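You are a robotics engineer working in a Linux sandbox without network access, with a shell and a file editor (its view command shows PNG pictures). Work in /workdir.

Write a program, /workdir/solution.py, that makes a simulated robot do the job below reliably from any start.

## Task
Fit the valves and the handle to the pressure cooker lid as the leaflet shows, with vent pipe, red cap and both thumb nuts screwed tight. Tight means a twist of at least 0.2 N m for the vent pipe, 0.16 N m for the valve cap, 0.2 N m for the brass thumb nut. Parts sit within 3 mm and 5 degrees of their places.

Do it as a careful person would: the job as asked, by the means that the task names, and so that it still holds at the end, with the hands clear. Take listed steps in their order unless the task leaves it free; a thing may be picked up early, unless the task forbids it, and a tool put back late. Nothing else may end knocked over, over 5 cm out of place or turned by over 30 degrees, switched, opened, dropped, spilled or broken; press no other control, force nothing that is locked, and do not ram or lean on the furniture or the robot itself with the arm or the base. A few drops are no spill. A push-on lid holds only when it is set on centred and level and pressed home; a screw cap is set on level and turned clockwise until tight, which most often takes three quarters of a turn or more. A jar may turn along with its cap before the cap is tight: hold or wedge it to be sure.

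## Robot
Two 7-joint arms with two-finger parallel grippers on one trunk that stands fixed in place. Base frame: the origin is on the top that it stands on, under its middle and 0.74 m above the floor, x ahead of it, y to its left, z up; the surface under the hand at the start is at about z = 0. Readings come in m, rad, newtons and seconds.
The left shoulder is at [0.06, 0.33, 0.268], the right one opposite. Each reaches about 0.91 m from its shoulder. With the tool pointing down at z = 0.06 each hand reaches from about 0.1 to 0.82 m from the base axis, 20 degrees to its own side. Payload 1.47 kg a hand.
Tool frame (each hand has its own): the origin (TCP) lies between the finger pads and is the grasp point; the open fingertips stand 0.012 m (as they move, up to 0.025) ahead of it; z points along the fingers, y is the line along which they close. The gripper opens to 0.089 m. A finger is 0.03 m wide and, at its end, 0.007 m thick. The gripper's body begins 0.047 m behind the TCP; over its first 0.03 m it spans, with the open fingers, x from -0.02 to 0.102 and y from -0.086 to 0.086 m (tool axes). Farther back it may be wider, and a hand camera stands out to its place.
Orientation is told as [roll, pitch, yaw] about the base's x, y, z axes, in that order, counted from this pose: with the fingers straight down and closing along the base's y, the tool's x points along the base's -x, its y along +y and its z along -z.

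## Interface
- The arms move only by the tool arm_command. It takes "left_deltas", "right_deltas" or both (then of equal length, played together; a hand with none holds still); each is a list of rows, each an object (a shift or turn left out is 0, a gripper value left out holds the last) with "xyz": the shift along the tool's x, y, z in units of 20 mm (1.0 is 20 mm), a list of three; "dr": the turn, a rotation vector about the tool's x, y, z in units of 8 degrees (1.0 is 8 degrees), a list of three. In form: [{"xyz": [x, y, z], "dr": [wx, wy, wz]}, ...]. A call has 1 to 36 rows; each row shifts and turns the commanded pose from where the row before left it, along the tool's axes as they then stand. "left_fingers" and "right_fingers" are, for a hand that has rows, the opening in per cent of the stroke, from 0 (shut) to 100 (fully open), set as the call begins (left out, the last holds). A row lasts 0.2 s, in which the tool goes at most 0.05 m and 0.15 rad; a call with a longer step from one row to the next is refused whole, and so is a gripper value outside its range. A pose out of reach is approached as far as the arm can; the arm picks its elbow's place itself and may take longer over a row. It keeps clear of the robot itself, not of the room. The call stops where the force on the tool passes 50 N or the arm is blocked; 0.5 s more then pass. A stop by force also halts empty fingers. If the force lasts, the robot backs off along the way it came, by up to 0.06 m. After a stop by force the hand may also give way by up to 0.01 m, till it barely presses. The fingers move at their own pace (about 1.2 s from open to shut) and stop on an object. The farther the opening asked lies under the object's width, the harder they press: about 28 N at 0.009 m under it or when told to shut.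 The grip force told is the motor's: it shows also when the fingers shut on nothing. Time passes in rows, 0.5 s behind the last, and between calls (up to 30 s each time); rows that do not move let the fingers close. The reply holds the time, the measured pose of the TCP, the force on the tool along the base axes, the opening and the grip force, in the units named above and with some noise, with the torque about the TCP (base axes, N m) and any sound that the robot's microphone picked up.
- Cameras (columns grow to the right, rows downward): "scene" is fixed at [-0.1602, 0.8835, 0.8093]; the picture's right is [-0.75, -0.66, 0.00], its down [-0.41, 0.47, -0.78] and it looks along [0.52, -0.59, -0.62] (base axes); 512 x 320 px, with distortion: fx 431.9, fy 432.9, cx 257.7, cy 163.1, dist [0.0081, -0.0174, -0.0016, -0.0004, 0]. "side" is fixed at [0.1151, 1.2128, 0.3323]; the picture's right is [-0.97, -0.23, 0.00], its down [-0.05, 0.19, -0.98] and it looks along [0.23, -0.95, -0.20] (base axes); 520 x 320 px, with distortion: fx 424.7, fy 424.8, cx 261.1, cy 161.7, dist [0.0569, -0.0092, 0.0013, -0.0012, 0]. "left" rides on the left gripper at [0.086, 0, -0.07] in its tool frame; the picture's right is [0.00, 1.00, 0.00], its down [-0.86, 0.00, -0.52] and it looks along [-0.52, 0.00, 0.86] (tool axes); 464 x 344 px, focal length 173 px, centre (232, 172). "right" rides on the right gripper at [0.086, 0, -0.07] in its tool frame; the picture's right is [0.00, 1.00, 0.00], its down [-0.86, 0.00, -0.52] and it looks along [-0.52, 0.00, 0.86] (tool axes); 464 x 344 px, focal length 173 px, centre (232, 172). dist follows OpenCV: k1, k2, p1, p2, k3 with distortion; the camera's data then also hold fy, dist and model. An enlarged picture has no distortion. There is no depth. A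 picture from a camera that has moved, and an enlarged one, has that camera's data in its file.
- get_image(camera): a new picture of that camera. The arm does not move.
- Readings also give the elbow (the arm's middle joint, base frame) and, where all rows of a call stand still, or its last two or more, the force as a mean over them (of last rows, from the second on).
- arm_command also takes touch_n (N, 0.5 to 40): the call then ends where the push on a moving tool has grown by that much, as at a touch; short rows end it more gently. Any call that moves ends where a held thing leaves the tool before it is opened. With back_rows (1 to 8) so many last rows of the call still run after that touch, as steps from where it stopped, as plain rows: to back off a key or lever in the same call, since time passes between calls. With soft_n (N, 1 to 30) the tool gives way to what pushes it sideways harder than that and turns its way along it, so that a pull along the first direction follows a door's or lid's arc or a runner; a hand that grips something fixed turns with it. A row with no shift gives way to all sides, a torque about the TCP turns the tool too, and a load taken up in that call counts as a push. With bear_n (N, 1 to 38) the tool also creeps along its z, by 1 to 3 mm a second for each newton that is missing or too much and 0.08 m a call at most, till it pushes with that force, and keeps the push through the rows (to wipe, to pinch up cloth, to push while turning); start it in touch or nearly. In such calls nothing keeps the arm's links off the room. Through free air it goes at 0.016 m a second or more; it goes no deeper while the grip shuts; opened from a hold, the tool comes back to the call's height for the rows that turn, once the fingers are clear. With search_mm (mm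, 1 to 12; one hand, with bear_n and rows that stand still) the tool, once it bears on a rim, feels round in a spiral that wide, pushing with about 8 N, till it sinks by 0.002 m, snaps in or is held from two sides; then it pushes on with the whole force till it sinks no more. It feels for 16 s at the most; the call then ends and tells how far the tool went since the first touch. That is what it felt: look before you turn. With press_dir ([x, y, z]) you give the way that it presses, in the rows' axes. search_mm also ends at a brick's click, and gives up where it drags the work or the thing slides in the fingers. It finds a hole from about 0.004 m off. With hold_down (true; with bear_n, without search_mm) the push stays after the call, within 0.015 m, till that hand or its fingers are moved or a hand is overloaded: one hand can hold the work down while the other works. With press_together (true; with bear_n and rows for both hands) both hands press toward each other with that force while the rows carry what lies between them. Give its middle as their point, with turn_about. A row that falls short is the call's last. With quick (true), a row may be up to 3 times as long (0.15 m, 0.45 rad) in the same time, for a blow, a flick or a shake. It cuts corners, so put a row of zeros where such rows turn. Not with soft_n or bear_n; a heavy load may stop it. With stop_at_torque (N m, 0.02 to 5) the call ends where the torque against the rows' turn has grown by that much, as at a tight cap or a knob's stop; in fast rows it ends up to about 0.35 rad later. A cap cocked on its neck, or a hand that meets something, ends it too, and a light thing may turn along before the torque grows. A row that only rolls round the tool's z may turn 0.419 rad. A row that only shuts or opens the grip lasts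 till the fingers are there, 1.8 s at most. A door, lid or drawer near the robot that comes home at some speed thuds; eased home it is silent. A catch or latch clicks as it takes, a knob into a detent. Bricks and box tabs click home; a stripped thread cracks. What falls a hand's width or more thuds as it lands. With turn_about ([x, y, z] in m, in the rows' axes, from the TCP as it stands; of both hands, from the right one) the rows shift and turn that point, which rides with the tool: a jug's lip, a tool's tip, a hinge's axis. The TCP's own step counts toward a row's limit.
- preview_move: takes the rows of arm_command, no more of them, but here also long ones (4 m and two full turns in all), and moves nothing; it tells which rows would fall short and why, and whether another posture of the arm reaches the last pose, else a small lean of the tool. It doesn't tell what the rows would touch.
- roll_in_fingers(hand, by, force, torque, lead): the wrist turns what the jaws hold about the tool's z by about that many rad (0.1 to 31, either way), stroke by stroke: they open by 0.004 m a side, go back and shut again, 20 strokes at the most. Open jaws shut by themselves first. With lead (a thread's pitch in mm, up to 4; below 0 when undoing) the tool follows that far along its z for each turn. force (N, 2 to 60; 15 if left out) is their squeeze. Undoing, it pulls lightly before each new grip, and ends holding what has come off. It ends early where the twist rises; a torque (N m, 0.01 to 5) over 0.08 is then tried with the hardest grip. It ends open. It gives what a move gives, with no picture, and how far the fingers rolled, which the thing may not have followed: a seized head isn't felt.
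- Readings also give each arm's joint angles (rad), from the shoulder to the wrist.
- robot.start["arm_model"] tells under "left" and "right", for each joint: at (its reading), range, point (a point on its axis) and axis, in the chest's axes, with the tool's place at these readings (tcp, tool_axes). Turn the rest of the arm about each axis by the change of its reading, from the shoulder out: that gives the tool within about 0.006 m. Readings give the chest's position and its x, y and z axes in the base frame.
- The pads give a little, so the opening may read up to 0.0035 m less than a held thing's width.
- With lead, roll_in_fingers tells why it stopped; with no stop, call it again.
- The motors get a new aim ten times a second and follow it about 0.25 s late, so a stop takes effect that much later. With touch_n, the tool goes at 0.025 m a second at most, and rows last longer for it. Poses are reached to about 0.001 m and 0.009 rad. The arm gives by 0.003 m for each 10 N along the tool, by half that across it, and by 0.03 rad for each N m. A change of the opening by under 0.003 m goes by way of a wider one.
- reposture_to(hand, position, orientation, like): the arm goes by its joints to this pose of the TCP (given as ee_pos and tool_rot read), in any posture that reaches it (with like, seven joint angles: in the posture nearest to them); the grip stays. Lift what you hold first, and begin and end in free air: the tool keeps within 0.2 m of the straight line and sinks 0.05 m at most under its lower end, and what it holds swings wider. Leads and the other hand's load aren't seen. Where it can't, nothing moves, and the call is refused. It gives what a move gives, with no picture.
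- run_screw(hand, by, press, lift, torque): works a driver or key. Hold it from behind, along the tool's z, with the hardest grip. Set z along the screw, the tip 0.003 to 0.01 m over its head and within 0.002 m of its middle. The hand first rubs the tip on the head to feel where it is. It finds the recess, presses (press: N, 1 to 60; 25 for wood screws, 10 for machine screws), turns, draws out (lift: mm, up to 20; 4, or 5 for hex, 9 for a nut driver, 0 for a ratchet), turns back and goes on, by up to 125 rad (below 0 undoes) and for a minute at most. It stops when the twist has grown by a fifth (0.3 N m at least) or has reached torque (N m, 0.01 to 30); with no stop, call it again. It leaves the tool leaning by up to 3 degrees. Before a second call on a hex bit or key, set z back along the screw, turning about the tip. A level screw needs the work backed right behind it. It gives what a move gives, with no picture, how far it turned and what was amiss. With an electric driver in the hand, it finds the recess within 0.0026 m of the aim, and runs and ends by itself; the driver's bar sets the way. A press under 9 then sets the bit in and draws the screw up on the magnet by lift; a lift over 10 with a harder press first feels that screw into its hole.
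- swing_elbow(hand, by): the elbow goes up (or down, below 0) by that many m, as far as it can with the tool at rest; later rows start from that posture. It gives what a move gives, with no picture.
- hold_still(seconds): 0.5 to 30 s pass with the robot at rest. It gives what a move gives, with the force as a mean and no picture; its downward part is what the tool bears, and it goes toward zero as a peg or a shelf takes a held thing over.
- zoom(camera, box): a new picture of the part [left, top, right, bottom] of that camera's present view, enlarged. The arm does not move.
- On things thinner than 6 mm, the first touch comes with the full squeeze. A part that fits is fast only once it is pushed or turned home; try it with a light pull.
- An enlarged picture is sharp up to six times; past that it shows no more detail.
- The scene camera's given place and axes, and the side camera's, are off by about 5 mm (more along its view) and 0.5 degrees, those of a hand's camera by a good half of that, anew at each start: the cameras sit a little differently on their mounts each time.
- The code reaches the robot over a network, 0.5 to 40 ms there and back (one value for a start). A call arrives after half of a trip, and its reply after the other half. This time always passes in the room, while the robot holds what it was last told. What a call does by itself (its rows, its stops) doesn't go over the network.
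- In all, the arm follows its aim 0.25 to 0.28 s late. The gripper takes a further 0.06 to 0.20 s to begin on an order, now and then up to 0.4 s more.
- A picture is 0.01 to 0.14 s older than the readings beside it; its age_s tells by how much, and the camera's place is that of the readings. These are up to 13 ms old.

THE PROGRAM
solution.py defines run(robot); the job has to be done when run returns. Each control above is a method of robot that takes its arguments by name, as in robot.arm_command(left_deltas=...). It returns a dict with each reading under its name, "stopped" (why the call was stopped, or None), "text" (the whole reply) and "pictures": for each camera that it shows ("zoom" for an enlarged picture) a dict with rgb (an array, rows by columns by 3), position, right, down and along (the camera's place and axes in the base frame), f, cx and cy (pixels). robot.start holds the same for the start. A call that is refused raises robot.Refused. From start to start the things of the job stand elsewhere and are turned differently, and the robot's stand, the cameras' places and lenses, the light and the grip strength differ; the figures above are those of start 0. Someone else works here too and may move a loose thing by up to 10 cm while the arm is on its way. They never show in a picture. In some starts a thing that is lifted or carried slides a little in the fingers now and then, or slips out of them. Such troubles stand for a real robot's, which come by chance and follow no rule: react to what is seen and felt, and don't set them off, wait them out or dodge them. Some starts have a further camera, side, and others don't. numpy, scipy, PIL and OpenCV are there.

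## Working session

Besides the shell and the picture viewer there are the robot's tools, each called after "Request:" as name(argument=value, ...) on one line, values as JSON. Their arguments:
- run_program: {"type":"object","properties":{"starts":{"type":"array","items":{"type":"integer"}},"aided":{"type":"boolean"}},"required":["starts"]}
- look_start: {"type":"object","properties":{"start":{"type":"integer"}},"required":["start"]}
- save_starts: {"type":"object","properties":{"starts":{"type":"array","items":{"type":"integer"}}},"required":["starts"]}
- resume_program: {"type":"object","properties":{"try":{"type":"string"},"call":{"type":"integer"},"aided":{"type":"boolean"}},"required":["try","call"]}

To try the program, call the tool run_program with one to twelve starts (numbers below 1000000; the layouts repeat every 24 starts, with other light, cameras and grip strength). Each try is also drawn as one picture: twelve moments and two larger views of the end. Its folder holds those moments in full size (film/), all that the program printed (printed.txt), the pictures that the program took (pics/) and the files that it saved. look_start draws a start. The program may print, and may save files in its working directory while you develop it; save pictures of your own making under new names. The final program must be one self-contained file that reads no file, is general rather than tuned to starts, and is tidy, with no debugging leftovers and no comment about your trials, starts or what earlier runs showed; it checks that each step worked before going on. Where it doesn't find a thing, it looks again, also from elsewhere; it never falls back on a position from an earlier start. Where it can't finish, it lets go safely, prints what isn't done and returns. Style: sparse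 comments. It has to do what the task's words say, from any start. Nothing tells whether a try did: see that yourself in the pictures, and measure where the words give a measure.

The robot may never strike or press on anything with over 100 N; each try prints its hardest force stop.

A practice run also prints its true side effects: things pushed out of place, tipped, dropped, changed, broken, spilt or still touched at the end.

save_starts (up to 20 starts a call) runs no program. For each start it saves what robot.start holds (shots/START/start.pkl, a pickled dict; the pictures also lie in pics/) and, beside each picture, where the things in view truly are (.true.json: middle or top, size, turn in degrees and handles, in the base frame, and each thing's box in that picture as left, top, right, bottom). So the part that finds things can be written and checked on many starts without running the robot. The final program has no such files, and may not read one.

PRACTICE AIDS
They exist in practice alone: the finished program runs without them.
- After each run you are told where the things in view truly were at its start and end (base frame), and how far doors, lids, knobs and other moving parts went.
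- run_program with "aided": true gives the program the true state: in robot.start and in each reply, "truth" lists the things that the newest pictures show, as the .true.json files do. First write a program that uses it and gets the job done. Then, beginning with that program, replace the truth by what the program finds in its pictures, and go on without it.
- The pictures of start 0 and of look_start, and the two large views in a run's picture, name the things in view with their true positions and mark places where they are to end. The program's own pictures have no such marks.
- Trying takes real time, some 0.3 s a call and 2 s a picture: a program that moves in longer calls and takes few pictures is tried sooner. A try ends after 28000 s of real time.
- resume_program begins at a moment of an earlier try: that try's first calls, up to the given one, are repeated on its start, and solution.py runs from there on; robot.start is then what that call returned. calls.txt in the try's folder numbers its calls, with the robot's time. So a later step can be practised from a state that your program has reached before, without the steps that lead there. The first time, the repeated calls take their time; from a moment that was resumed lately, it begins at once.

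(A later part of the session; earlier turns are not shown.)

```bash
cd /workdir; cat src/k_scout.py
```

```text
def is_home(step, lid, pose):
    off = lid.inverse()(pose.p) - [*step.spot, LID.height + step.rise]
    return abs(off[2]) < 2.5 * MM and np.hypot(*off[:2]) < 0.01 and angle_between(pose.axis, UP) < np.radians(5)


class Scout:
    """Keeps what the room knows of the lid and the loose parts up to date."""

    def __init__(self, room, arms):
        self.room, self.arms = room, arms

    def cheapest(self, options):
        courses = [arm.best(options, arm.width) for arm in self.arms]
        return min(filter(None, courses), key=lambda c: c.cost, default=None)

    def get_bearings(self, pictures):
        room = self.room
        room.map.add(View(pictures["scene"]))
        for twist in 0, 1.5, -3:
            for arm in self.arms:
                if twist:
                    arm.move(Pose(arm.pose.p, about_z(twist) @ arm.pose.R))
                view = arm.look() if twist else arm.view_of(pictures[arm.side])
                room.map.add(view)
                room.views.append(view)
            if room.read_map():
                return
        raise Failed("the lid and the leaflet can't be made out")

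    def find_lid(self):
        room = self.room
        fittings = Assembly(list(room.on_lid.values()))
        for spot in (-0.03, 0, 0.22), (0.06, 0, 0.26), (-0.06, 0, 0.3), (0.02, 0.06, 0.3):
            course = self.cheapest(viewpoints(room.lid(UP * LID.height), np.array(spot)))
            if not course:
                continue
            course.arm.travel(course)
            for radius in 0.27, 0.19:
                view = course.arm.look(room.lid(UP * LID.height), radius)
                lid, rim = locate(view, LID, room.lid, 0.12)
                far, room.lid = np.linalg.norm(lid.p - room.lid.p) > 0.02, lid if rim > 0.4 else room.lid
                if not far:
                    break
            guesses = slide(view, fittings, [Pose(lid.p, about_z(a)) for a in np.radians(np.arange(0, 360, 3))], 0.007)
            fits = [refine([view], fittings, guess, RESTING, reaches=(3, 2, 2)) for guess in guesses]
            support, lid = max(((view.support(fittings, fit), fit) for fit in fits), key=lambda r: r[0])
            trace("lid", view, (LID, lid), (fittings, lid), rim=rim, support=support, p=lid.p * 1000, yaw=np.degrees(heading(lid.R[:, 0])))
            if rim > 0.4 and support > 0.35:
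                room.lid = lid
                return
        raise Failed("the lid can't be found")

    def mark(self, name):
        """One thing on the lid, in its own frame, with the others as cover; and its pose."""
        return self.among_fittings(*self.room.on_lid[name])

    def among_fittings(self, shape, pose):
        members = [(s, pose.inverse() @ p) for s, p in self.room.on_lid.values()]
        return Assembly(members + [(shape, Pose())], [(shape, Pose())]), self.room.lid @ pose

    def sight(self, arm, name, view=None):
        shape, pose = self.mark(name)
        view = view or arm.look(pose(shape.middle), 0.035)
        seen, support = locate(view, shape, pose, 0.012)
        trace("mark " + name, view, (shape, seen), support=support, d=(seen.p - pose.p) * 1000)
        if support < 0.4:
            raise Failed(f"the {name} is not where it was")
        return self.room.on_lid[name][1].p, seen.p

    def align_lid(self, *sightings):
        """Sets the lid's pose from one or two pairs of a point on it and where that was seen."""
        lid = self.room.lid
        own, seen = np.moveaxis(sightings, 1, 0)
        believed = lid(own)
        R = about_z(heading(seen[-1] - seen[0]) - heading(believed[-1] - believed[0]))
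        self.room.lid = Pose((R @ (lid.p - believed.mean(0)) + seen.mean(0)) * [1, 1, 0], R @ lid.R)
        trace("align", d=(self.room.lid.p - lid.p) * 1000, turn=np.degrees(turn_of(R)[2]), p=self.room.lid.p * 1000, yaw=np.degrees(heading(self.room.lid.R[:, 0])))

    def calibrate(self, arm):
        """Calibrates a hand's camera on a fitting of the lid, or else on a standing part."""
        room = self.room
        marks = [(room.on_lid[name][0], room.lid @ room.on_lid[name][1], name) for name in ("seat", "stub")]
        marks += [(t.shape, t.pose, None) for t in room.loose if t.kind in ("nut", "cap") and t.pose.axis[2] > 0.999]
        for shape, pose, name in marks:
            courses = not arm.calibrated and calibration_courses(arm, shape, pose)
            if courses:
                seen = calibrate(arm, courses, shape, pose, shape.height)
                if name:
                    self.align_lid((room.on_lid[name][1].p, seen.p))

    def missing(self):
        """The kinds of part that are still to be fitted and whose whereabouts are unknown."""
        known = self.room.loose + [arm.load for arm in self.arms if arm.load]
        wanted = Counter(step.kind for step in STEPS if step.name not in self.room.on_lid)
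        return set(wanted - Counter(thing.kind for thing in known))

    def explains(self, spot):
        """Whether a spot is of no further interest."""
        near = [t.shape.distance(t.pose.inverse()(spot.middle)) for t in self.room.loose if t.kind != "board"]
        return not spot.kinds & self.missing() or min(near, default=1) < 0.008

    def identify(self, arm, spot):
        room, long = self.room, "handle" in spot.kinds
        view = arm.look(spot.middle, 0.15 if long else spot.radius + 0.025)
        within = max(0.02, 0.11 - spot.radius) if long else spot.radius + 0.005
        merit, thing = recognise([view], room, spot.kinds & self.missing(), spot.middle, within)
        trace("identify " + thing.kind, view, (thing.shape, thing.pose), merit=merit, p=thing.middle * 1000, axis=thing.pose.axis)
        if merit > (0.85 if long else 0.95):
            room.loose.append(thing)
            if thing.kind == "washer":
                self.find_board(arm, thing)
        return merit

    def find_board(self, arm, washer):
        room = self.room
        if not any(thing.kind == "board" for thing in room.loose):
            view = arm.look(washer.middle, 0.15)
            support, board = board_under(view, washer)
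            trace("board", view, (BOARD, board.pose), support=support, p=board.pose.p * 1000, yaw=np.degrees(heading(board.pose.R[:, 0])))
            if support > 0.62:
                room.loose.append(board)
                washer.pose = board.pose @ Pose(WASHER_ON_BOARD)

    def search(self, kinds, near, radius, views):
        """Looks the table over until all parts of those kinds are known; then goes closer to what was unclear."""
        search, unclear = Search(self.room, near, radius), []
        for _ in range(views):
            course = kinds & self.missing() and search.next_course(self.arms)
            if not course:
                break
            course.arm.travel(course)
            view = course.arm.look()
            self.room.add_view(view)
            trace("wide", view, side=course.arm.side, p=course.poses[0].p)
            for spot in search.spots(view):
                if not self.explains(spot):
                    unclear.append((self.identify(course.arm, spot), spot))
        for _, spot in sorted(unclear, key=lambda u: -u[0]):
            if spot.kinds & kinds and not self.explains(spot):
                courses = [view_course(arm, spot.middle, spot.radius, arm.yaw) for arm in self.arms]
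                course = min(filter(None, courses), key=lambda c: c.cost, default=None)
                if course:
                    course.arm.travel(course)
                    self.identify(course.arm, spot)

    def find(self, kind):
        """A loose part of that kind, looked for if none is known."""
        room = self.room
        for radius, views in (0.14, 2), (0.3, 4), (0.7, 10), (0, 0):
            known = [thing for thing in room.loose if thing.kind == kind]
            if known:
                return known[0]
            if views and (kind in room.last_seen or radius > 0.5):
                self.search({kind}, room.last_seen.get(kind, room.lid.p), radius, views)
        raise Failed(f"the {kind} can't be found")

    def examine(self, thing, arms, yaw):
        """Looks at a part from close by and corrects its pose."""
        views = two_views(arms, thing.middle, thing.shape.reach + 0.005, yaw)
        if not views:
            return
        merit, seen = recognise(views, self.room, [thing.kind], thing.middle, 0.02)
        trace("examine " + thing.kind, views[0], (seen.shape, seen.pose), merit=merit, d=(seen.middle - thing.middle) * 1000, axis=seen.pose.axis, views=len(views))
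        trace("examine", views[-1], (seen.shape, seen.pose))
        if merit < 0.8:
            self.room.forget(thing)
            raise Failed(f"the {thing.kind} is not where it was")
        thing.pose = seen.pose

    def inspect(self, step, believed, arms, yaw):
        """Sees from two sides where a part that was left on its fitting has come to be; None if it isn't there."""
        shape, _ = self.among_fittings(SHAPES[step.kind], self.room.lid.inverse() @ believed)
        views = two_views(arms, believed(shape.middle), SHAPES[step.kind].reach, yaw)
        if len(views) < 2:
            raise Failed(f"no good view of the {step.name}")
        rated = []
        for lift in np.arange(0, step.meets - step.rise + 2 * MM, 3 * MM):
            guess = believed.shifted(UP * lift)
            for start in [guess] + [locate(view, shape, guess, 4 * MM)[0] for view in views]:
                fit = refine(views, shape, start, LOOSE)
                merit = np.mean([view.support(shape, fit) for view in views])
                rated.append((merit + 0.08 * is_home(step, self.room.lid, fit), fit))
        merit, seen = max(rated, key=lambda r: r[0])
        trace("inspect", views[0], (shape, seen), merit=merit, p=(self.room.lid.inverse()(seen.p) - [*step.spot, LID.height]) * 1000, tilt=np.degrees(angle_between(seen.axis, UP)), other=max([m for m, f in rated if abs(f.p[2] - seen.p[2]) > 2.5 * MM], default=0))
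        trace("inspect", views[1], (shape, seen))
        return seen if merit > 0.45 else None
```

```bash
cd /workdir; cat src/g_arm.py src/h_grasp.py src/i_sight.py
```

```text
# ---------------------------------------------------------------- an arm

Course = namedtuple("Course", "cost arm poses postures width")


class Arm:
    def __init__(self, robot, side, room, readings):
        self.robot, self.side, self.room, self.readings = robot, side, room, readings
        chest = Pose(readings["chest position"], np.array(readings["chest axes"]).T)
        self.chain = Chain(readings["arm_model"][side], chest)
        self.other = None
        self.mount, self.calibrated = Pose(), False
        self.wood, self.grey = wood_and_grey(View(readings["pictures"][side]))
        self.load = None  # a Thing whose pose is in the tool frame
        self.bias = np.zeros(3)  # the camera's place tells the tool's a little better than its own reading
        self.moving = False
        self.setbacks, self.random = 0, np.random.default_rng(len(side))

    def whim(self):
        """Chance in a choice, so that what has just failed is tried in another way."""
        return min(1, self.setbacks / 3) * self.random.random()

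    def call(self, control, **arguments):
        try:
            reply = getattr(self.robot, control)(**arguments)
        except self.robot.Refused as refusal:
            raise Failed(f"refused: {refusal}")
        self.readings.update(reply)
        self.moving = control not in ("hold_still", "zoom", "get_image")
        note(self, control, arguments, reply)
        for arm in self, self.other:
            if arm.load and arm.width < span(arm.load) - 0.005:
                lost, arm.load = arm.load, None
                self.room.last_seen[lost.kind] = arm.pose(lost.middle)
                raise Failed(f"the {lost.kind} is no longer in the fingers")
        return reply

    @property
    def pose(self):
        R = Rotation.from_euler("xyz", self.readings[self.side + "_tool_rot"]).as_matrix()
        return Pose(self.readings[self.side + "_ee_pos"] + self.bias, R @ TOOL_DOWN)

    @property
    def yaw(self):
        return yaw_of(self.pose)

    @property
    def q(self):
        return np.array(self.readings[self.side + "_joint angles"])

    @property
    def width(self):
        return self.readings[self.side + "_gripper_width"]

    def command(self, rows, **options):
        return self.call("arm_command", **{self.side + "_deltas": rows}, **options)

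    def move(self, goal, step=0.02, **options):
        """Goes in a straight line; tells why it stopped short, if it did."""
        start = self.pose
        shift, spin = goal.p - start.p, turn_of(start.R.T @ goal.R)
        count = int(np.clip(np.ceil(max(np.linalg.norm(shift) / step, np.linalg.norm(spin) / 0.1)), 1, 36))
        rows = [{"xyz": ((start.R @ turn(spin * k / count)).T @ shift / count / 0.02).tolist(),
                 "dr": (spin / count / np.radians(8)).tolist()} for k in range(count)]
        return self.command(rows, **options)["stopped"]

    def settle(self, goal, point=(0, 0, 0), within=0.5 * MM, tries=4):
        """Corrects until a point of the tool, seen from above, is where goal has it."""
        points = np.atleast_2d(point)
        for attempt in range(tries):
            error = self.pose(points) - goal(points)
            if np.linalg.norm(error[:, :2], axis=1).max() < within and np.abs(error[:, 2]).max() < 1.2 * MM:
                return
            gain = 1 if attempt == 0 else 0.7
            now = self.pose
            self.move(Pose(now.p + gain * (goal.p - now.p), turn(gain * turn_of(goal.R @ now.R.T)) @ now.R))

    def fingers(self, width):
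        if abs(width - self.width) > 0.003:
            self.command([{}], **{self.side + "_fingers": float(np.clip(100 * width / STROKE, 0, 100))})

    def lift(self, by=0.07):
        self.move(self.pose.shifted(UP * by))

    def rest(self):
        if self.moving:
            self.call("hold_still", seconds=0.5)

    def look(self, at=None, radius=0.0):
        """A picture from the hand, enlarged round a point if one is given."""
        self.rest()
        if at is None:
            return self.view_of(self.call("get_image", camera=self.side)["pictures"][self.side])
        x, y, z = (self.pose @ HAND_CAMERA @ self.mount).inverse()(at)
        z = max(z, 0.02)
        half = np.array([1.35, 1]) * np.clip(173 * radius * np.linalg.norm([x, y, z]) / z ** 2, 29, 171)
        middle = np.clip([232 + 173 * x / z, 172 + 173 * y / z], half, [464, 344] - half)
        box = np.r_[middle - half, middle + half].round().astype(int).tolist()
        return self.view_of(self.call("zoom", camera=self.side, box=box)["pictures"]["zoom"])

    def view_of(self, picture):
        view, width = View(picture, self.mount), round(self.width, 3)
        view.tool, view.wood, view.grey = view.told @ HAND_CAMERA.inverse(), self.wood, self.grey
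        self.bias = self.bias + view.tool.p - self.pose.p
        hand = np.vstack([finger_balls(width), hand_balls(width)[10:]])
        hand[:, 3] += 1.5 * MM if self.calibrated else 5 * MM
        rest = np.vstack([*self.chain.links(self.q)[1:], self.other.balls(), MAST, self.chain.column,
                          self.other.chain.column])
        view.blind = view.cover(np.vstack([placed(self.pose, hand), rest]))
        return view

    def balls(self, q=None, width=None):
        pose, upper, fore = self.chain.links(self.q if q is None else q)
        width = round(self.width if width is None else width, 3)
        return np.vstack([upper, fore, placed(pose, hand_balls(width)), placed(pose, finger_balls(width)[::4])])

    def room_for_hand(self, pose, width, skip=()):
        """Spare clearance of the hand alone at a pose."""
        hand, fingers = (placed(pose, f(round(width, 3))) for f in (hand_balls, finger_balls))
        both = np.vstack([hand, fingers])
        fixed = np.vstack([MAST, self.chain.column, self.other.chain.column])
        return min(self.room.gap_to_things(fingers, skip), self.room.gap_to_things(hand, skip) - 0.004,
                   self.room.gap_to_leaflet(both) - 0.012, self.room.gap_to_walls(both), ball_gap(both, fixed) - 0.003)

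    def room_for_links(self, q):
        """Spare clearance of the links from all but the other arm's moving links."""
        pose, upper, fore = self.chain.links(q)
        links = np.vstack([upper[3:], fore])
        hand = placed(pose, hand_balls(0.05))
        return min(self.room.gap_to_walls(links), self.room.gap_to_leaflet(links) - 0.02,
                   (links[:, 2] - links[:, 3]).min() - 0.1,
                   ball_gap(links, np.vstack([MAST, self.other.chain.column])) - 0.005,
                   ball_gap(fore[6:], self.chain.column), ball_gap(hand, np.vstack([upper, fore[:6]])))

    def room_in_transit(self, q, others):
        pose = self.chain.forward(q)[0]
        tips = placed(pose, finger_balls(round(self.width, 3))[::4])
        if self.load:
            tips = np.vstack([tips, np.c_[(pose @ self.load.pose)(self.load.shape.corners),
                                          np.zeros(len(self.load.shape.corners))]])
        gap = min(self.room_for_links(q), self.room_for_hand(pose, self.width), self.room.gap_to_things(tips) - 0.02,
                  self.room.gap_to_leaflet(tips) - 0.03,
                  ball_gap(tips, np.vstack([MAST, self.chain.column, self.other.chain.column])) - 0.005)
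        return gap if others is None else min(gap, ball_gap(self.balls(q), others) - 0.02)

    def postures(self, poses):
        """Joints for poses that follow each other in short straight moves, and what they cost; or None."""
        for swivel in 0, 0.5, -0.5:
            q, found, gap = None, [], 1.0
            for pose in poses:
                q = self.chain.inverse(pose, q, swivel)
                if q is None or abs(q[6]) > 2.65 or (found and np.abs(q - found[-1]).max() > 1.8):
                    return None
                found.append(q)
                gap = min(gap, self.room_for_links(q))
                if gap < 0:
                    break
            else:
                q = np.array(found)
                cost = (0.08 * (q[:, 6] ** 2).max() + 3 * max(0, q[:, 3].max() - 2.6) + 2 * max(0, 0.7 - q[:, 3].min())
                        + 10 * max(0, 0.05 - gap) + abs(swivel))
                return found, cost
        return None

    def best(self, options, width=STROKE, skip=(), shut=None):
        """The cheapest course among options of (cost, poses), or None."""
        best = None
        for cost, poses in sorted(((cost + self.whim(), poses) for cost, poses in options), key=lambda o: o[0]):
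            if best and cost >= best.cost:
                break
            if any(self.room_for_hand(pose, width, skip) < 0 for pose in poses[::-1]):
                continue
            if shut and self.room_for_hand(poses[-1], shut, skip) < 0:
                continue
            found = self.postures(poses)
            if found:
                cramped = sum(self.room_for_hand(poses[-1], width + more, skip) < 0 for more in (0.008, 0.02))
                crowding = 0.02 - ball_gap(self.balls(found[0][-1]), self.other.chain.turret)
                cost += found[1] + 0.25 * cramped + 30 * max(0, crowding)
                if best is None or cost < best.cost:
                    best = Course(cost, self, poses, found[0], width)
        return best

    @staticmethod
    def between(a, b):
        return np.linspace(a, b, 2 + int(np.abs((b - a) * [1, 1, 1, 1, 0.6, 0.6, 0.3]).max() / 0.04))

    def posture_at(self, azimuth, radius, height):
        spot = self.chain.shoulder * [1, 1, 0] + about_z(azimuth) @ [radius, 0, height]
        return self.chain.inverse(tool_pose(spot, azimuth + np.pi))

    def route(self, goal, others=None):
        """Postures that lead to goal in clear joint moves."""
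        start = self.q
        floor = min(0, self.room_in_transit(start, others), self.room_in_transit(goal, others)) - 0.002

        def clear(*path):
            steps = np.vstack([self.between(a, b) for a, b in zip(path, path[1:])])
            return all(self.room_in_transit(q, others) >= floor for q in np.vstack([steps[3::7], steps]))

        def raised(q, height):
            pose = self.chain.forward(q)[0]
            inward = unit((self.chain.shoulder - pose.p) * [1, 1, 0])
            for pull in 0, 0.05, 0.1:
                higher = self.chain.inverse(pose.shifted(UP * max(0, height - pose.p[2]) + pull * inward), q)
                if higher is not None:
                    return higher
            return q

        if clear(start, goal):
            return [goal]
        trees = [[start]], [[goal]]
        for height in 0.17, 0.25, 0.34, 0.42:
            a, b = raised(start, height), raised(goal, height)
            for path in [a, goal], [b, goal], [a, b, goal]:
                if clear(start, *path):
                    return path
            for tree, q in zip(trees, (a, b)):
                tree += [tree[0] + [q]] * clear(tree[0][0], q)
        random = self.random
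        for _ in range(400):
            via = self.posture_at(0, random.uniform(0.2, 0.55), random.uniform(0.12, 0.45))
            if via is None:
                continue
            via[[0, 2, 6]] = (start + random.random(7) * (goal - start) + random.normal(0, 0.5, 7))[[0, 2, 6]]
            if np.abs(via).max() > 2.9 or self.room_in_transit(via, others) < 0:
                continue
            links = []
            for tree in trees:
                nearest = sorted(tree, key=lambda path: np.abs(path[-1] - via)[:6].sum() + 0.5 * len(path))[:3]
                links.append(next((path for path in nearest if clear(path[-1], via)), None))
                if links[-1]:
                    tree.append(links[-1] + [via])
            if all(links):
                return links[0][1:] + [via] + links[1][::-1]
        raise Failed(f"no clear way for the {self.side} arm")

    def follow(self, path, last=None):
        for goal in path:
            start = self.q
            if np.abs(goal - start).max() < 0.004:
                continue
            trace = np.array([self.chain.forward(q)[0].p for q in np.linspace(start, goal, 9)])
            legs = int(np.ceil(np.linalg.norm(np.diff(trace, axis=0), axis=1).sum() / 0.35 + 1e-6))
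            for k, q in enumerate(np.linspace(start, goal, legs + 1)[1:], 1):
                pose = last if last and goal is path[-1] and k == legs else self.chain.forward(q)[0]
                turns = Rotation.from_matrix(pose.R @ TOOL_DOWN).as_euler("xyz")
                reply = self.call("reposture_to", hand=self.side, position=pose.p.tolist(),
                                  orientation=turns.tolist(), like=q.tolist())
                if reply["stopped"]:
                    raise Failed(reply["stopped"])

    def travel(self, course):
        """Goes to the beginning of a course through free air, with the other arm out of the way of it all."""
        path = self.route(course.postures[0])
        swept = [q for a, b in zip([self.q] + path, path) for q in self.between(a, b)[::2]]
        try:
            self.other.make_way(np.vstack([self.balls(q) for q in swept + course.postures]))
        except Failed:
            self.other.make_way(np.vstack([self.balls(q) for q in course.postures]))
            path = self.route(course.postures[0], self.other.balls())
        self.follow(path, course.poses[0])

    def make_way(self, balls):
        if ball_gap(self.balls(), balls) > 0.045:
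            return
        rated = []
        for azimuth in np.sign(self.chain.shoulder[1]) * np.radians(np.arange(-60, 151, 15)):
            for radius, height in (0.3, 0.36), (0.42, 0.36), (0.3, 0.2), (0.42, 0.2), (0.2, 0.25), (0.22, 0.42):
                q = self.posture_at(azimuth, radius, height)
                if q is not None:
                    q[6] = np.clip(self.q[6], -1.6, 1.6)
                    gap = ball_gap(self.balls(q), balls)
                    if gap > 0.01 and self.room_in_transit(q, None) > 0.005:
                        rated.append((min(gap, 0.15) - 0.02 * np.abs(q - self.q).max(), q))
        for _, q in sorted(rated, key=lambda r: -r[0])[:5]:
            try:
                return self.follow(self.route(q, self.other.balls()))
            except Failed:
                continue
        if ball_gap(self.balls(), balls) < 0.005:
            raise Failed(f"the {self.side} arm can't make way")



# ---------------------------------------------------------------- ways to hold and to put down

Grip = namedtuple("Grip", "span foot top tips")  # width and heights of the band for the pads; heights for the fingertips
GRIPS = {kind: Grip(span * MM, foot * MM, top * MM, np.array(tips) * MM) for kind, (span, foot, top, tips) in {
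    "washer": (25.3, 0, 4, [-1.5, 0.8]),
    "vent pipe": (26.6, 0, 14, [4, 8]),
    "plunger": (12.8, 11.5, 21, [13]),
    "cap": (27.6, 0, 26, [8, 14]),
    "handle": (26, 39, 49, [32]),
    "handle leg": (9, 12, 32, []),
    "nut": (25.3, 0, 15, [5, 9]),
    "weight": (31.8, 0, 19, [5, 11])}.items()}
LEGS = [Pose([x * MM, 0, 0], about_z(np.pi / 2)) for x in (-45.5, 45.5)]
HOVER = 0.07
STEEPEST = np.radians(53)
YAWS = np.radians(np.arange(0, 360, 15))


def stance(pose):
    """0 for a part that stands, 1 for one that lies and 2 for one that is upside down."""
    return round(angle_between(pose.axis, UP) / (np.pi / 2))


def held(thing, tool):
    return Thing(thing.kind, tool.inverse() @ thing.pose)


def span(load):
    """How wide a held part is between the pads."""
    x, _, z = np.abs(load.pose.R[1]) > 0.7
    return load.shape.height if z else GRIPS["handle leg" if x and load.kind == "handle" else load.kind].span


def resting(load):
    """How what is held can be put down: standing, unless the tool would lean too far for that."""
    axis, lean = TOOL_DOWN @ load.pose.axis, 0
    if abs(axis[1]) < 0.7:
        tilt = np.arctan2(axis[0], axis[2])
        lean = next(a for a in np.copysign([0, np.pi / 2, np.pi], tilt) - tilt if abs(a) <= STEEPEST)
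    R = about_y(lean) @ TOOL_DOWN @ load.pose.R
    return Pose(-R @ load.shape.middle * [1, 1, 0] - UP * load.shape.lowest(R), R)


def grip_frames(thing):
    """The band for the pads, and its frames: z along it, y the line along which the pads close."""
    pose = thing.pose
    if thing.kind == "handle":
        grip, frames = ("handle leg", [pose @ leg for leg in LEGS]) if stance(pose) else ("handle", [pose])
        return GRIPS[grip], [frame @ Pose(R=about_z(spin)) for frame in frames for spin in (0, np.pi)]
    y = unit(np.cross(UP, pose.axis) + [0, 1e-9, 0])
    frame = Pose(pose.p, np.c_[np.cross(y, pose.axis), y, pose.axis])
    return GRIPS[thing.kind], [frame @ Pose(R=about_z(spin)) for spin in YAWS]


def approach(cost, pose):
    return cost + 2 * angle_between(pose.axis, -UP), [pose.shifted(UP * HOVER), pose]


def axial_holds(thing):
    """Options of (cost, [pose above, pose round the part]) for holding a standing part along its axis."""
    grip, frames = grip_frames(thing)
    return [approach(0.6 * rank, frame @ Pose(UP * (height + fingertip(grip.span)), TOOL_DOWN))
            for frame in frames if abs(frame.R[2, 1]) < 0.4 for rank, height in enumerate(grip.tips)]


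def slanted_holds(thing, level, slant):
    """The same at an angle to its axis. The pads get as much to hold as they can while their corners clear the
    table, both as the part rests now and as it will be put down."""
    grip, frames = grip_frames(thing)
    R = about_y(slant) @ TOOL_DOWN
    out, height = np.meshgrid(np.arange(-20, 20, 0.5) * MM, np.arange(grip.foot - 0.02, grip.top + 0.02, 0.5 * MM))
    edge = np.c_[out.ravel(), np.zeros(out.size), height.ravel()]
    corners = edge[:, None] + np.outer([-0.015, 0.015], R[:, 0])
    x, _, z = np.moveaxis((np.linspace(grip.foot, grip.top, 20)[:, None] * UP - edge[:, None]) @ R, -1, 0)
    depth = np.clip(np.min([0.015 - np.abs(x), -z, 0.028 + z], axis=0), 0, 8 * MM)
    merit = np.sqrt(depth).mean(1) * ((depth > 0).mean(1) * (grip.top - grip.foot) > 2.2 * MM)
    options = []
    for frame in frames:
        _, sideways, forward = (frame.R @ R)[2]
        if forward < -np.cos(STEEPEST) and abs(sideways) < 0.1:
            then = resting(held(thing, frame @ Pose(R=R))) @ thing.pose.inverse() @ frame
            drop = 8 * MM * (stance(then) == 1)
            clear = np.minimum(frame(corners)[..., 2] - level, then(corners)[..., 2] + drop).min(1) > 1.2 * MM
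            for cost, wanted in (0, True), (1, x.mean(1) > 0.01), (1, x.mean(1) < -0.01):
                rated = merit * clear * wanted
                if rated.any():
                    tcp = edge[rated.argmax()] - fingertip(grip.span) * R[:, 2]
                    options.append(approach(cost, frame @ Pose(tcp, R)))
    return options


def end_holds(thing, level):
    """The same with the pads on the two ends of a lying part, for when something stands close beside it."""
    tcp = np.array([*thing.middle[:2], level + 1.5 * MM + fingertip(thing.shape.height)])
    tools = [tool_pose(tcp, heading(thing.pose.axis) + quarter) for quarter in (-np.pi / 2, np.pi / 2)]
    return [approach(2 + 100 * abs(aside), tool.shifted(aside * tool.R[:, 0]))
            for tool in tools for aside in np.array([0, 6, -6, 11, -11]) * MM]


def other_holds(thing, level, righting):
    """Groups of holds that let a part be turned up by a quarter, or else be moved as it rests."""
    angles = 90 * stance(thing.pose) - np.array([50, 40] if righting else [0, 12, -12, 24, -24, 36, -36])
    groups = [slanted_holds(thing, level, slant) for slant in np.radians(sorted({*angles, *-angles} - {-180}))]
    if not righting and stance(thing.pose) == 1 and thing.kind != "handle":
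        groups.append(end_holds(thing, level))
    return [group for group in groups if group]


def placings(load, rest, yaws=YAWS, above=HOVER):
    """Options for bringing what is held to the pose rest, turned about the upright by any of yaws."""
    poses = [Pose(rest.p, about_z(yaw) @ rest.R) @ load.pose.inverse() for yaw in yaws]
    lift = max(0, 1.2 * MM - poses[0](np.array([[x, 0, 0.0255] for x in (-0.015, 0.015)]))[:, 2].min())
    return [(0, [pose.shifted(UP * above), pose.shifted(UP * lift)]) for pose in poses]


# ---------------------------------------------------------------- measuring with a hand's camera

def viewpoints(point, spot, yaws=YAWS):
    """Options that put a point at a given spot of the tool's frame."""
    return [(0, [Pose(point - R @ spot, R)]) for R in (tool_pose(point, yaw).R for yaw in yaws)]


def view_course(arm, point, size, yaw, unlike=()):
    """The way to a slanting view of something of that size, from another side than the given views and if possible
    with the hand at that yaw."""
    spots = np.array([(0.06, 0.07, 0.08), (0.06, -0.07, 0.08), (0, 0, 0.09), (0.06, 0.09, 0.14), (0.06, -0.09, 0.14),
                      (-0.02, 0, 0.15), (-0.06, 0, 0.2)]) + [0, 0, 0.6 * size]
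    options = []
    for (rank, spot), by in product(enumerate(spots), np.radians(np.arange(-165, 181, 15))):
        [(_, [pose])] = viewpoints(point, spot, [yaw + by])
        if all(angle_between(pose(HAND_CAMERA.p) - point, view.pose.p - point) > 0.55 for view in unlike):
            options.append((0.3 * rank + 0.5 * abs(by), [pose]))
    return arm.best(options, arm.width)


def two_views(arms, point, size, yaw):
    """Close pictures of something from two sides, as far as one of the arms can get there."""
    courses = [view_course(arm, point, size, yaw) for arm in arms]
    course, views = min(filter(None, courses), key=lambda c: c.cost, default=None), []
    while course:
        course.arm.travel(course)
        views.append(course.arm.look(point, size + 0.02))
        course = len(views) < 2 and view_course(course.arm, point, size, course.arm.yaw, views)
    return views


def calibration_courses(arm, shape, pose):
    top = pose(UP * shape.height)
    outward = heading(top - arm.chain.shoulder) + np.pi
    courses = []
    for side, spots in [(-1, [(0, 0.08, 0.08), (0, 0, 0.16)]), (0, [(0.08, 0, 0.1), (0, 0, 0.06)]),
                        (1, [(0, 0, 0.06), (0, -0.08, 0.08)])]:
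        for spot in spots:
            options = [(abs(d) + 5 * more, viewpoints(top, np.array(spot) + UP * more, [outward + 2 * side + d])[0][1])
                       for d in (0, -0.3, 0.3, -0.6, 0.6) for more in (0, 0.04, 0.08)]
            course = arm.best([(cost, [poses[0].shifted(-0.025 * UP), poses[0]]) for cost, poses in options])
            if course:
                courses.append(course._replace(poses=course.poses[1:], postures=course.postures[1:]))
    yaws = np.array([heading(course.poses[0].R[:, 0]) for course in courses])
    return courses if len(courses) >= 5 and abs(np.exp(1j * yaws).mean()) < 0.6 else None


def calibrate(arm, courses, shape, pose, height):
    """Finds how the camera sits on the hand from views of one upright thing; returns that thing's pose."""
    shots = []

    def solution(x):
        return Pose(x[:3], turn(x[3:6])), pose.shifted([*x[6:], 0])

    def errors(x):
        mount, mark = solution(x)
        seen = np.array([(told @ mount).inverse()(mark(UP * height)) for told, _ in shots])
        misses = seen[:, :2] / seen[:, 2:] - [ray for _, ray in shots]
        return np.r_[misses.ravel() / 0.0006, x[:3] / (6 * MM), x[3:6] / 0.012]

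    for course in courses:
        arm.travel(course)
        view = arm.look(pose(shape.middle), 0.02 + shape.reach)
        seen, support = locate(view, shape, pose, 0.018)
        seen = refine([view], shape, seen, RESTING + [0, 0, 3 * MM, 0, 0, 0], reaches=(3, 2, 2))
        trace("cal", view, (shape, seen), support=support, d=(seen.p - pose.p) * 1000)
        if support > 0.45:
            ray = view.pose.inverse()(seen(UP * height))
            shots.append((view.told, ray[:2] / ray[2]))
    if len(shots) < 5:
        raise Failed("the mark for the camera is not where it was")
    fit = least_squares(errors, np.zeros(8), x_scale=0.001)
    trace("calibrated", x=fit.x * 1000, miss=fit.fun[:-6])
    if np.abs(fit.fun[:-6]).max() > 4:
        raise Failed("the views of the mark for the camera disagree")
    arm.mount, mark = solution(fit.x)
    arm.calibrated = True
    return mark


def look_at_load(arm):
    return arm.look(arm.pose(arm.load.middle), min(0.1, arm.load.shape.reach + 0.008))


def measure_load(arm, view, slack, axes):
    """How the load sits in the fingers, if it can only have moved in the given ways; and how well that fits."""
    load, view.blind = arm.load, np.zeros_like(view.blind)
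    seen = refine([view], load.shape, view.tool @ load.pose, np.array(slack), axes, (16, 12, 8, 5, 3, 2, 2))
    trace("load", view, (load.shape, seen), support=view.support(load.shape, seen), free=str(np.flatnonzero(slack)), d=((view.tool.inverse() @ seen)(load.shape.middle) - load.middle) * 1000, tilt=np.degrees(turn_of(view.tool.R.T @ seen.R @ load.pose.R.T)))
    return view.tool.inverse() @ seen, view.support(load.shape, seen)


def follow_load(arm, view):
    """Brings the load's pose up to date; tells whether it is still held well enough to be fitted."""
    load = arm.load
    shifted, support = measure_load(arm, view, [3 * MM, 1 * MM, 0, 0, 0, 0], view.tool.R)
    turned, better = measure_load(arm, view, [4 * MM, 0.5 * MM, 4 * MM, 0, 0.2, 0], view.tool.R)
    shift, tilt = np.linalg.norm(shifted.p - load.pose.p), angle_between(turned.axis, load.pose.axis)
    if shift < 0.8 * MM and support > 0.8 * better:
        return support > 0.3
    trace("SLID", shift=shift * 1000, tilt=np.degrees(tilt))
    load.pose = turned
    return better > 0.3 and shift < 4 * MM and tilt < np.radians(6)
```

Request:
run_program(starts=[5,9,17,22], aided=true)

```text
start 5: the program ran to its end; ended at 926 s after 496 calls; force stops 0; side effects: none; picture: runs/017_start5/film.png
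truly, at the start (base frame, m): cooker lid middle [0.346, 0.112, 0.03], turned 37.0 degrees; fibre washer middle [0.143, -0.115, 0.018], turned -139.0 degrees; pressure weight middle [0.225, -0.092, 0.019], turned -167.0 degrees; valve plunger middle [0.262, -0.131, 0.011], turned 112.0 degrees; lid handle middle [0.591, 0.345, 0.025], turned -72.0 degrees; vent pipe middle [0.088, 0.048, 0.02], turned 153.0 degrees; valve cap middle [0.024, -0.212, 0.014], turned -49.0 degrees; brass thumb nut middle [0.556, 0.208, 0.008], turned -102.0 degrees; brass thumb nut middle [0.171, 0.325, 0.008], turned 125.0 degrees; leaflet middle [0.637, -0.031, 0.133], turned -135.0 degrees; valve parts board middle [0.091, -0.123, 0.01], turned -139.0 degrees
truly, at the end (base frame, m): cooker lid middle [0.342, 0.112, 0.03], turned 38.0 degrees; fibre washer middle [0.268, 0.125, 0.038], turned -133.0 degrees; pressure weight middle [0.225, -0.092, 0.019], turned -167.0 degrees; valve plunger middle [0.348, 0.187, 0.05], turned 147.0 degrees; lid handle middle [0.362, 0.085, 0.061], turned 38.0 degrees; vent pipe middle [0.268, 0.125, 0.059], turned 63.0 degrees; valve cap middle [0.347, 0.186, 0.054], turned -154.0 degrees; brass thumb nut middle [0.556, 0.208, 0.008], turned -102.0 degrees; brass thumb nut middle [0.171, 0.325, 0.008], turned 125.0 degrees; leaflet middle [0.637, -0.031, 0.133], turned -135.0 degrees
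Not done: first thumb nut, second thumb nut, weight (refused: it found no way there; nothing moved).

start 9: the program ran to its end; ended at 2159 s after 938 calls; force stops 0; side effects: none; picture: runs/017_start9/film.png
truly, at the start (base frame, m): cooker lid middle [0.416, -0.148, 0.03], turned 131.0 degrees; fibre washer middle [0.551, -0.418, 0.018], turned -73.0 degrees; pressure weight middle [0.633, -0.211, 0.019], turned 58.0 degrees; valve plunger middle [0.688, -0.288, 0.011], turned 75.0 degrees; lid handle middle [0.174, 0.03, 0.025], turned -49.0 degrees; vent pipe middle [0.617, -0.284, 0.02], turned -123.0 degrees; valve cap middle [0.26, -0.338, 0.016], turned -121.0 degrees; brass thumb nut middle [0.32, 0.109, 0.008], turned 58.0 degrees; brass thumb nut middle [0.15, -0.071, 0.008], turned 165.0 degrees; valve parts board middle [0.537, -0.47, 0.01], turned -73.0 degrees; leaflet middle [0.632, 0.042, 0.133], turned -47.0 degrees
truly, at the end (base frame, m): cooker lid middle [0.415, -0.056, 0.03], turned 118.0 degrees; fibre washer middle [0.39, -0.127, 0.038], turned -90.0 degrees; pressure weight middle [0.633, -0.211, 0.019], turned 58.0 degrees; valve plunger middle [0.344, -0.038, 0.05], turned 99.0 degrees; lid handle middle [0.445, -0.039, 0.061], turned -62.0 degrees; vent pipe middle [0.39, -0.126, 0.059], turned 76.0 degrees; valve cap middle [0.343, -0.038, 0.054], turned -125.0 degrees; brass thumb nut middle [0.406, 0.036, 0.057], turned 12.0 degrees; brass thumb nut middle [0.486, -0.116, 0.051], turned 154.0 degrees; valve parts board middle [0.537, -0.47, 0.01], turned -73.0 degrees
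Not done: second thumb nut, weight (the nut is not where it was).

start 17: the program ran to its end; ended at 965 s after 585 calls; force stops 0; side effects: none; picture: runs/017_start17/film.png
truly, at the start (base frame, m): cooker lid middle [0.321, -0.252, 0.03], turned 140.0 degrees; fibre washer middle [0.545, -0.384, 0.018], turned -52.0 degrees; pressure weight middle [0.458, -0.521, 0.019], turned 120.0 degrees; valve plunger middle [0.459, -0.346, 0.006], turned -140.0 degrees; lid handle middle [0.175, -0.009, 0.025], turned 37.0 degrees; vent pipe middle [0.535, -0.471, 0.028], turned -79.0 degrees; valve cap middle [0.482, -0.627, 0.016], turned 108.0 degrees; brass thumb nut middle [0.121, 0.032, 0.008], turned -107.0 degrees; brass thumb nut middle [0.06, -0.202, 0.008], turned -145.0 degrees; leaflet middle [0.53, -0.022, 0.133], turned -41.0 degrees; valve parts board middle [0.551, -0.437, 0.01], turned -52.0 degrees
truly, at the end (base frame, m): cooker lid middle [0.321, -0.252, 0.03], turned 140.0 degrees; fibre washer middle [0.323, -0.326, 0.038], turned -125.0 degrees; pressure weight middle [0.458, -0.521, 0.019], turned 120.0 degrees; valve plunger middle [0.459, -0.346, 0.006], turned -140.0 degrees; lid handle middle [0.175, -0.009, 0.025], turned 37.0 degrees; vent pipe middle [0.535, -0.471, 0.028], turned -79.0 degrees; valve cap middle [0.482, -0.627, 0.016], turned 108.0 degrees; brass thumb nut middle [0.121, 0.032, 0.008], turned -107.0 degrees; brass thumb nut middle [0.06, -0.202, 0.008], turned -145.0 degrees; leaflet middle [0.53, -0.022, 0.133], turned -41.0 degrees
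Not done: washer, vent pipe, plunger, cap, handle, first thumb nut, second thumb nut, weight (the washer can't be found).

start 22: the program ran to its end; ended at 122 s after 100 calls; force stops 0; side effects: none; picture: runs/017_start22/film.png
truly, at the start (base frame, m): cooker lid middle [0.285, 0.224, 0.03], turned 89.0 degrees; fibre washer middle [0.242, -0.015, 0.018], turned -93.0 degrees; valve plunger middle [0.121, 0.043, 0.011], turned -116.0 degrees; lid handle middle [0.344, 0.435, 0.025], turned 179.0 degrees; vent pipe middle [0.199, -0.197, 0.02], turned 1.0 degrees; valve cap middle [0.173, -0.161, 0.014], turned 167.0 degrees; brass thumb nut middle [0.19, 0.418, 0.008], turned -13.0 degrees; brass thumb nut middle [0.285, 0.493, 0.008], turned -123.0 degrees; leaflet middle [0.565, 0.183, 0.133], turned -89.0 degrees; valve parts board middle [0.211, -0.059, 0.01], turned -93.0 degrees
truly, at the end (base frame, m): cooker lid middle [0.285, 0.224, 0.03], turned 89.0 degrees; fibre washer middle [0.242, -0.015, 0.018], turned -93.0 degrees; pressure weight middle [0.061, -0.102, 0.019], turned -164.0 degrees; valve plunger middle [0.121, 0.043, 0.011], turned -116.0 degrees; lid handle middle [0.344, 0.435, 0.025], turned 179.0 degrees; vent pipe middle [0.199, -0.197, 0.02], turned 1.0 degrees; valve cap middle [0.173, -0.161, 0.014], turned 167.0 degrees; brass thumb nut middle [0.19, 0.418, 0.008], turned -13.0 degrees; brass thumb nut middle [0.285, 0.493, 0.008], turned -123.0 degrees; leaflet middle [0.565, 0.183, 0.133], turned -89.0 degrees; valve parts board middle [0.211, -0.059, 0.01], turned -93.0 degrees
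Not done: washer, vent pipe, plunger, cap, handle, first thumb nut, second thumb nut, weight (refused: it found no way there; nothing moved).
```

```bash
cd /workdir; for s in 5 9 17 22; do echo "--- $s"; grep -E "SETBACK|=====|SLID" runs/017_start$s/log.txt | cut -c1-170; done; cat lg.sh; cat hooks.py
```

```text
--- 5
 [72] ===== step=washer real=136
 [112] ===== step=vent pipe real=197
 [148] SETBACK why=refused: it found no way there; nothing moved
 [187] ===== step=plunger real=473
 [228] ===== step=cap real=558
 [238] SETBACK why=refused: it found no way there; nothing moved
 [340] ===== step=handle real=888
 [386] ===== step=first thumb nut real=1032
 [396] SETBACK why=refused: it found no way there; nothing moved
 [407] SETBACK why=refused: it found no way there; nothing moved
 [420] SETBACK why=refused: it found no way there; nothing moved
 [434] SETBACK why=refused: it found no way there; nothing moved
 [450] SETBACK why=refused: it found no way there; nothing moved
 [468] SETBACK why=refused: it found no way there; nothing moved
 [483] SETBACK why=refused: it found no way there; nothing moved
--- 9
 [64] ===== step=washer real=112
 [96] ===== step=vent pipe real=161
 [134] ===== step=plunger real=373
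 [169] ===== step=cap real=437
 [205] ===== step=handle real=623
 [230] SLID shift=1.59 tilt=0.23
 [245] SLID shift=5.09 tilt=3.67
 [245] SETBACK why=the handle has slid in the fingers
 [246] SETBACK why=refused: it found no way there; nothing moved
 [249] SLID shift=1.4 tilt=6.79
 [282] SETBACK why=refused: it found no way there; nothing moved
 [283] SETBACK why=refused: it found no way there; nothing moved
 [283] SETBACK why=refused: it found no way there; nothing moved
 [283] SETBACK why=refused: it found no way there; nothing moved
 [343] ===== step=first thumb nut real=963
 [390] ===== step=second thumb nut real=1245
 [459] SETBACK why=the nut is no longer in the fingers
 [525] SETBACK why=the stud 2 is not where it was
 [527] SETBACK why=the nut is no longer in the fingers
 [575] SETBACK why=the nut is no longer in the fingers
 [699] SLID shift=2.69 tilt=0.03
 [744] SETBACK why=the nut is no longer in the fingers
 [860] SETBACK why=the nut can't be found
 [931] SETBACK why=the nut is not where it was
--- 17
 [76] ===== step=washer real=142
 [96] SETBACK why=the washer is no longer in the fingers
 [156] SETBACK why=the washer can't be found
 [229] SETBACK why=the washer is not where it was
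 [324] SETBACK why=the washer can't be found
 [417] SETBACK why=the washer can't be found
 [511] SETBACK why=the washer can't be found
 [585] SETBACK why=the washer can't be found
--- 22
 [10] SETBACK why=refused: it found no way there; nothing moved
 [25] SETBACK why=refused: it found no way there; nothing moved
 [38] SETBACK why=refused: it found no way there; nothing moved
 [52] SETBACK why=refused: it found no way there; nothing moved
 [65] SETBACK why=refused: it found no way there; nothing moved
 [80] SETBACK why=refused: it found no way there; nothing moved
 [93] SETBACK why=refused: it found no way there; nothing moved
#!/bin/bash
# lg.sh RUN START LO HI [extra grep -v pattern]
awk -v lo=$3 -v hi=$4 '{ if (match($0,/\[[0-9]+\]/) && RSTART<6) n=substr($0,RSTART+1,RLENGTH-2)+0; if (n>=lo && n<=hi) print }' runs/$(printf %03d $1)_start$2/log.txt | grep -v -E "reposture.*\]$|cal support|identify|wide side${5:+|$5}" | sed -E 's/arm_comma //; s/ M=\[[^]]*\]//; s/stopped in row ([0-9]+) \([a-z]+ hand\): /STOP\1 /; s/the force on the tool changed by as much as was asked.*/touch/; s/([0-9]\.[0-9])[0-9]{3,}/\1/g; s/ +/ /g' | cut -c1-${W:-170}


# ---- dev hooks
import pickle, time, traceback
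DEV = {"n": 0, "shots": 0, "t0": time.time(), "log": open("log.txt", "w"), "truth": None, "setbacks": []}
np.set_printoptions(suppress=True, precision=2, linewidth=170)


def log(*text):
    print(*text, file=DEV["log"], flush=True)


def note(arm, control, arguments, reply):
    DEV["n"] += 1
    r, s = arm.readings, arm.side
    if reply.get("truth"):
        DEV["truth"] = reply["truth"]
        now = {t["name"][-8:] + str(sum(u["name"] == t["name"] for u in reply["truth"][:i]) or ""): (np.round(np.array(t["centre"]) * 1000).astype(int).tolist(), t["tilt"]) for i, t in enumerate(reply["truth"])}
        old = DEV.setdefault("old", {})
        changed = {k: v for k, v in now.items() if old.get(k) != v}
        old.update(now)
        if changed:
            log(f"      truth {changed}")
    if control in ("zoom", "get_image"):
        return
    extra = {k: v for k, v in arguments.items() if not k.endswith("deltas") and k not in ("hand", "position", "orientation", "like", "seconds")}
    rest = [l for l in reply["text"].split("\n") if not l.startswith(("left_", "right_", "t:", "chest", "right joints", "left joints"))]
    if control != "hold_still" or rest:
        log(f"   [{DEV['n']}] t={r['t']:.0f} {s[0]} {control[:9]} {extra} p={arm.pose.p*1000} w={arm.width*1000:.1f} F={r[s+'_contact_force']} M={r[s+'_moment']}", *rest)


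def trace(tag, view=None, *items, **values):
    text = " ".join(f"{k}={np.round(v, 2) if not isinstance(v, str) else v}" for k, v in values.items())
    log(f" [{DEV['n']}] {tag} {text}" + (f" real={time.time()-DEV['t0']:.0f}" if tag == "=====" else ""))
    if view is not None:
        im = view.rgb.copy()
        im[view.blind > 0] //= 2
        for shape, pose in items:
            for u in view.outline(shape, pose)[1]:
                if np.abs(u).max() < 3000:
                    cv2.circle(im, tuple((u * 16).round().astype(int)), 10, (0, 255, 255), -1, cv2.LINE_AA, 4)
        cv2.putText(im, f"{DEV['n']} {tag}", (4, 16), 0, 0.55, (255, 255, 0), 1)
        cv2.imwrite(f"fit_{DEV['n']:04d}_{DEV['shots']:03d}.jpg", im[..., ::-1])
        DEV["shots"] += 1


plain_run = run


def run(robot):
    try:
        plain_run(robot)
    except Exception:
        log(traceback.format_exc())
        print(traceback.format_exc()[-400:])
    log("real", time.time() - DEV["t0"])
```

```bash
cd /workdir; head -c 1500 runs/017_start22/calls.txt; echo; W=250 ./lg.sh 17 22 0 26; ls runs/017_start22 | head; grep -n -i refus runs/017_start22/calls.txt | head
```

```text
1 4.0 s reposture_to
2 7.5 s reposture_to
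3 8.6 s hold_still
4 8.6 s zoom
5 13.1 s reposture_to
6 14.1 s hold_still
7 14.2 s zoom
8 15.4 s reposture_to
9 16.5 s hold_still
10 16.5 s zoom
11 18.4 s reposture_to
12 19.6 s reposture_to
13 22.4 s reposture_to
14 24.4 s reposture_to
15 25.4 s hold_still
16 25.4 s zoom
17 29.2 s reposture_to
18 30.4 s reposture_to
19 31.9 s reposture_to
20 33.2 s reposture_to
21 34.2 s hold_still
22 34.2 s zoom
23 35.9 s reposture_to
24 36.9 s hold_still
25 36.9 s zoom
26 39.3 s reposture_to
27 40.5 s reposture_to
28 41.6 s reposture_to
29 42.6 s hold_still
30 42.7 s zoom
31 46.5 s reposture_to
32 47.6 s reposture_to
33 49.5 s reposture_to
34 50.5 s hold_still
35 50.5 s zoom
36 51.8 s reposture_to
37 52.8 s hold_still
38 52.9 s zoom
39 55.0 s reposture_to
40 56.2 s reposture_to
41 57.4 s reposture_to
42 58.4 s hold_still
43 58.5 s zoom
44 61.8 s reposture_to
45 63.2 s reposture_to
46 64.4 s reposture_to
47 65.7 s reposture_to
48 66.8 s hold_still
49 66.8 s zoom
50 68.2 s reposture_to
51 69.3 s hold_still
52 69.3 s zoom
53 71.6 s reposture_to
54 73.6 s reposture_to
55 75.5 s reposture_to
56 76.6 s hold_still
57 76.6 s zoom
58 80.5 s reposture_to
59 81.8 s reposture_to
60 83.8 s reposture_to
61 84.8 s hold_still
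62 84.9 s zoom
63 86.1 s reposture_to
64 87.2 s hold_still
65 87.2 s zoom
66 89.1 s reposture_to
67 90.4 s reposture_to
68 91.7 s reposture_to
69 93.0 s reposture_to
70 94.1 s hold_still
71 94.1 s zoom
72 97.2 s reposture_to
73 98.5 s repostu
 truth {'oker lid': ([285, 224, 30], 0), 'e washer': ([242, -15, 18], 0), ' plunger': ([121, 43, 11], 0), 'd handle': ([344, 435, 25], 0), 'ent pipe': ([199, -197, 20], 0), 'alve cap': ([173, -161, 14], 90), 'humb nut': ([190, 418, 8], 0), 'humb nut1
 truth {'e weight': ([61, -102, 19], 0)}
 [4] lid rim=0.64 support=0.84 p=[287.36 221.66 -0. ] yaw=89.7
 [10] SETBACK why=refused: it found no way there; nothing moved
 [16] lid rim=0.71 support=0.65 p=[286.04 220.89 0. ] yaw=86.51
 [25] SETBACK why=refused: it found no way there; nothing moved
calls.txt
film
film.png
fit_0004_000.jpg
fit_0007_001.jpg
fit_0010_002.jpg
fit_0016_003.jpg
fit_0022_004.jpg
fit_0025_005.jpg
fit_0030_006.jpg
```

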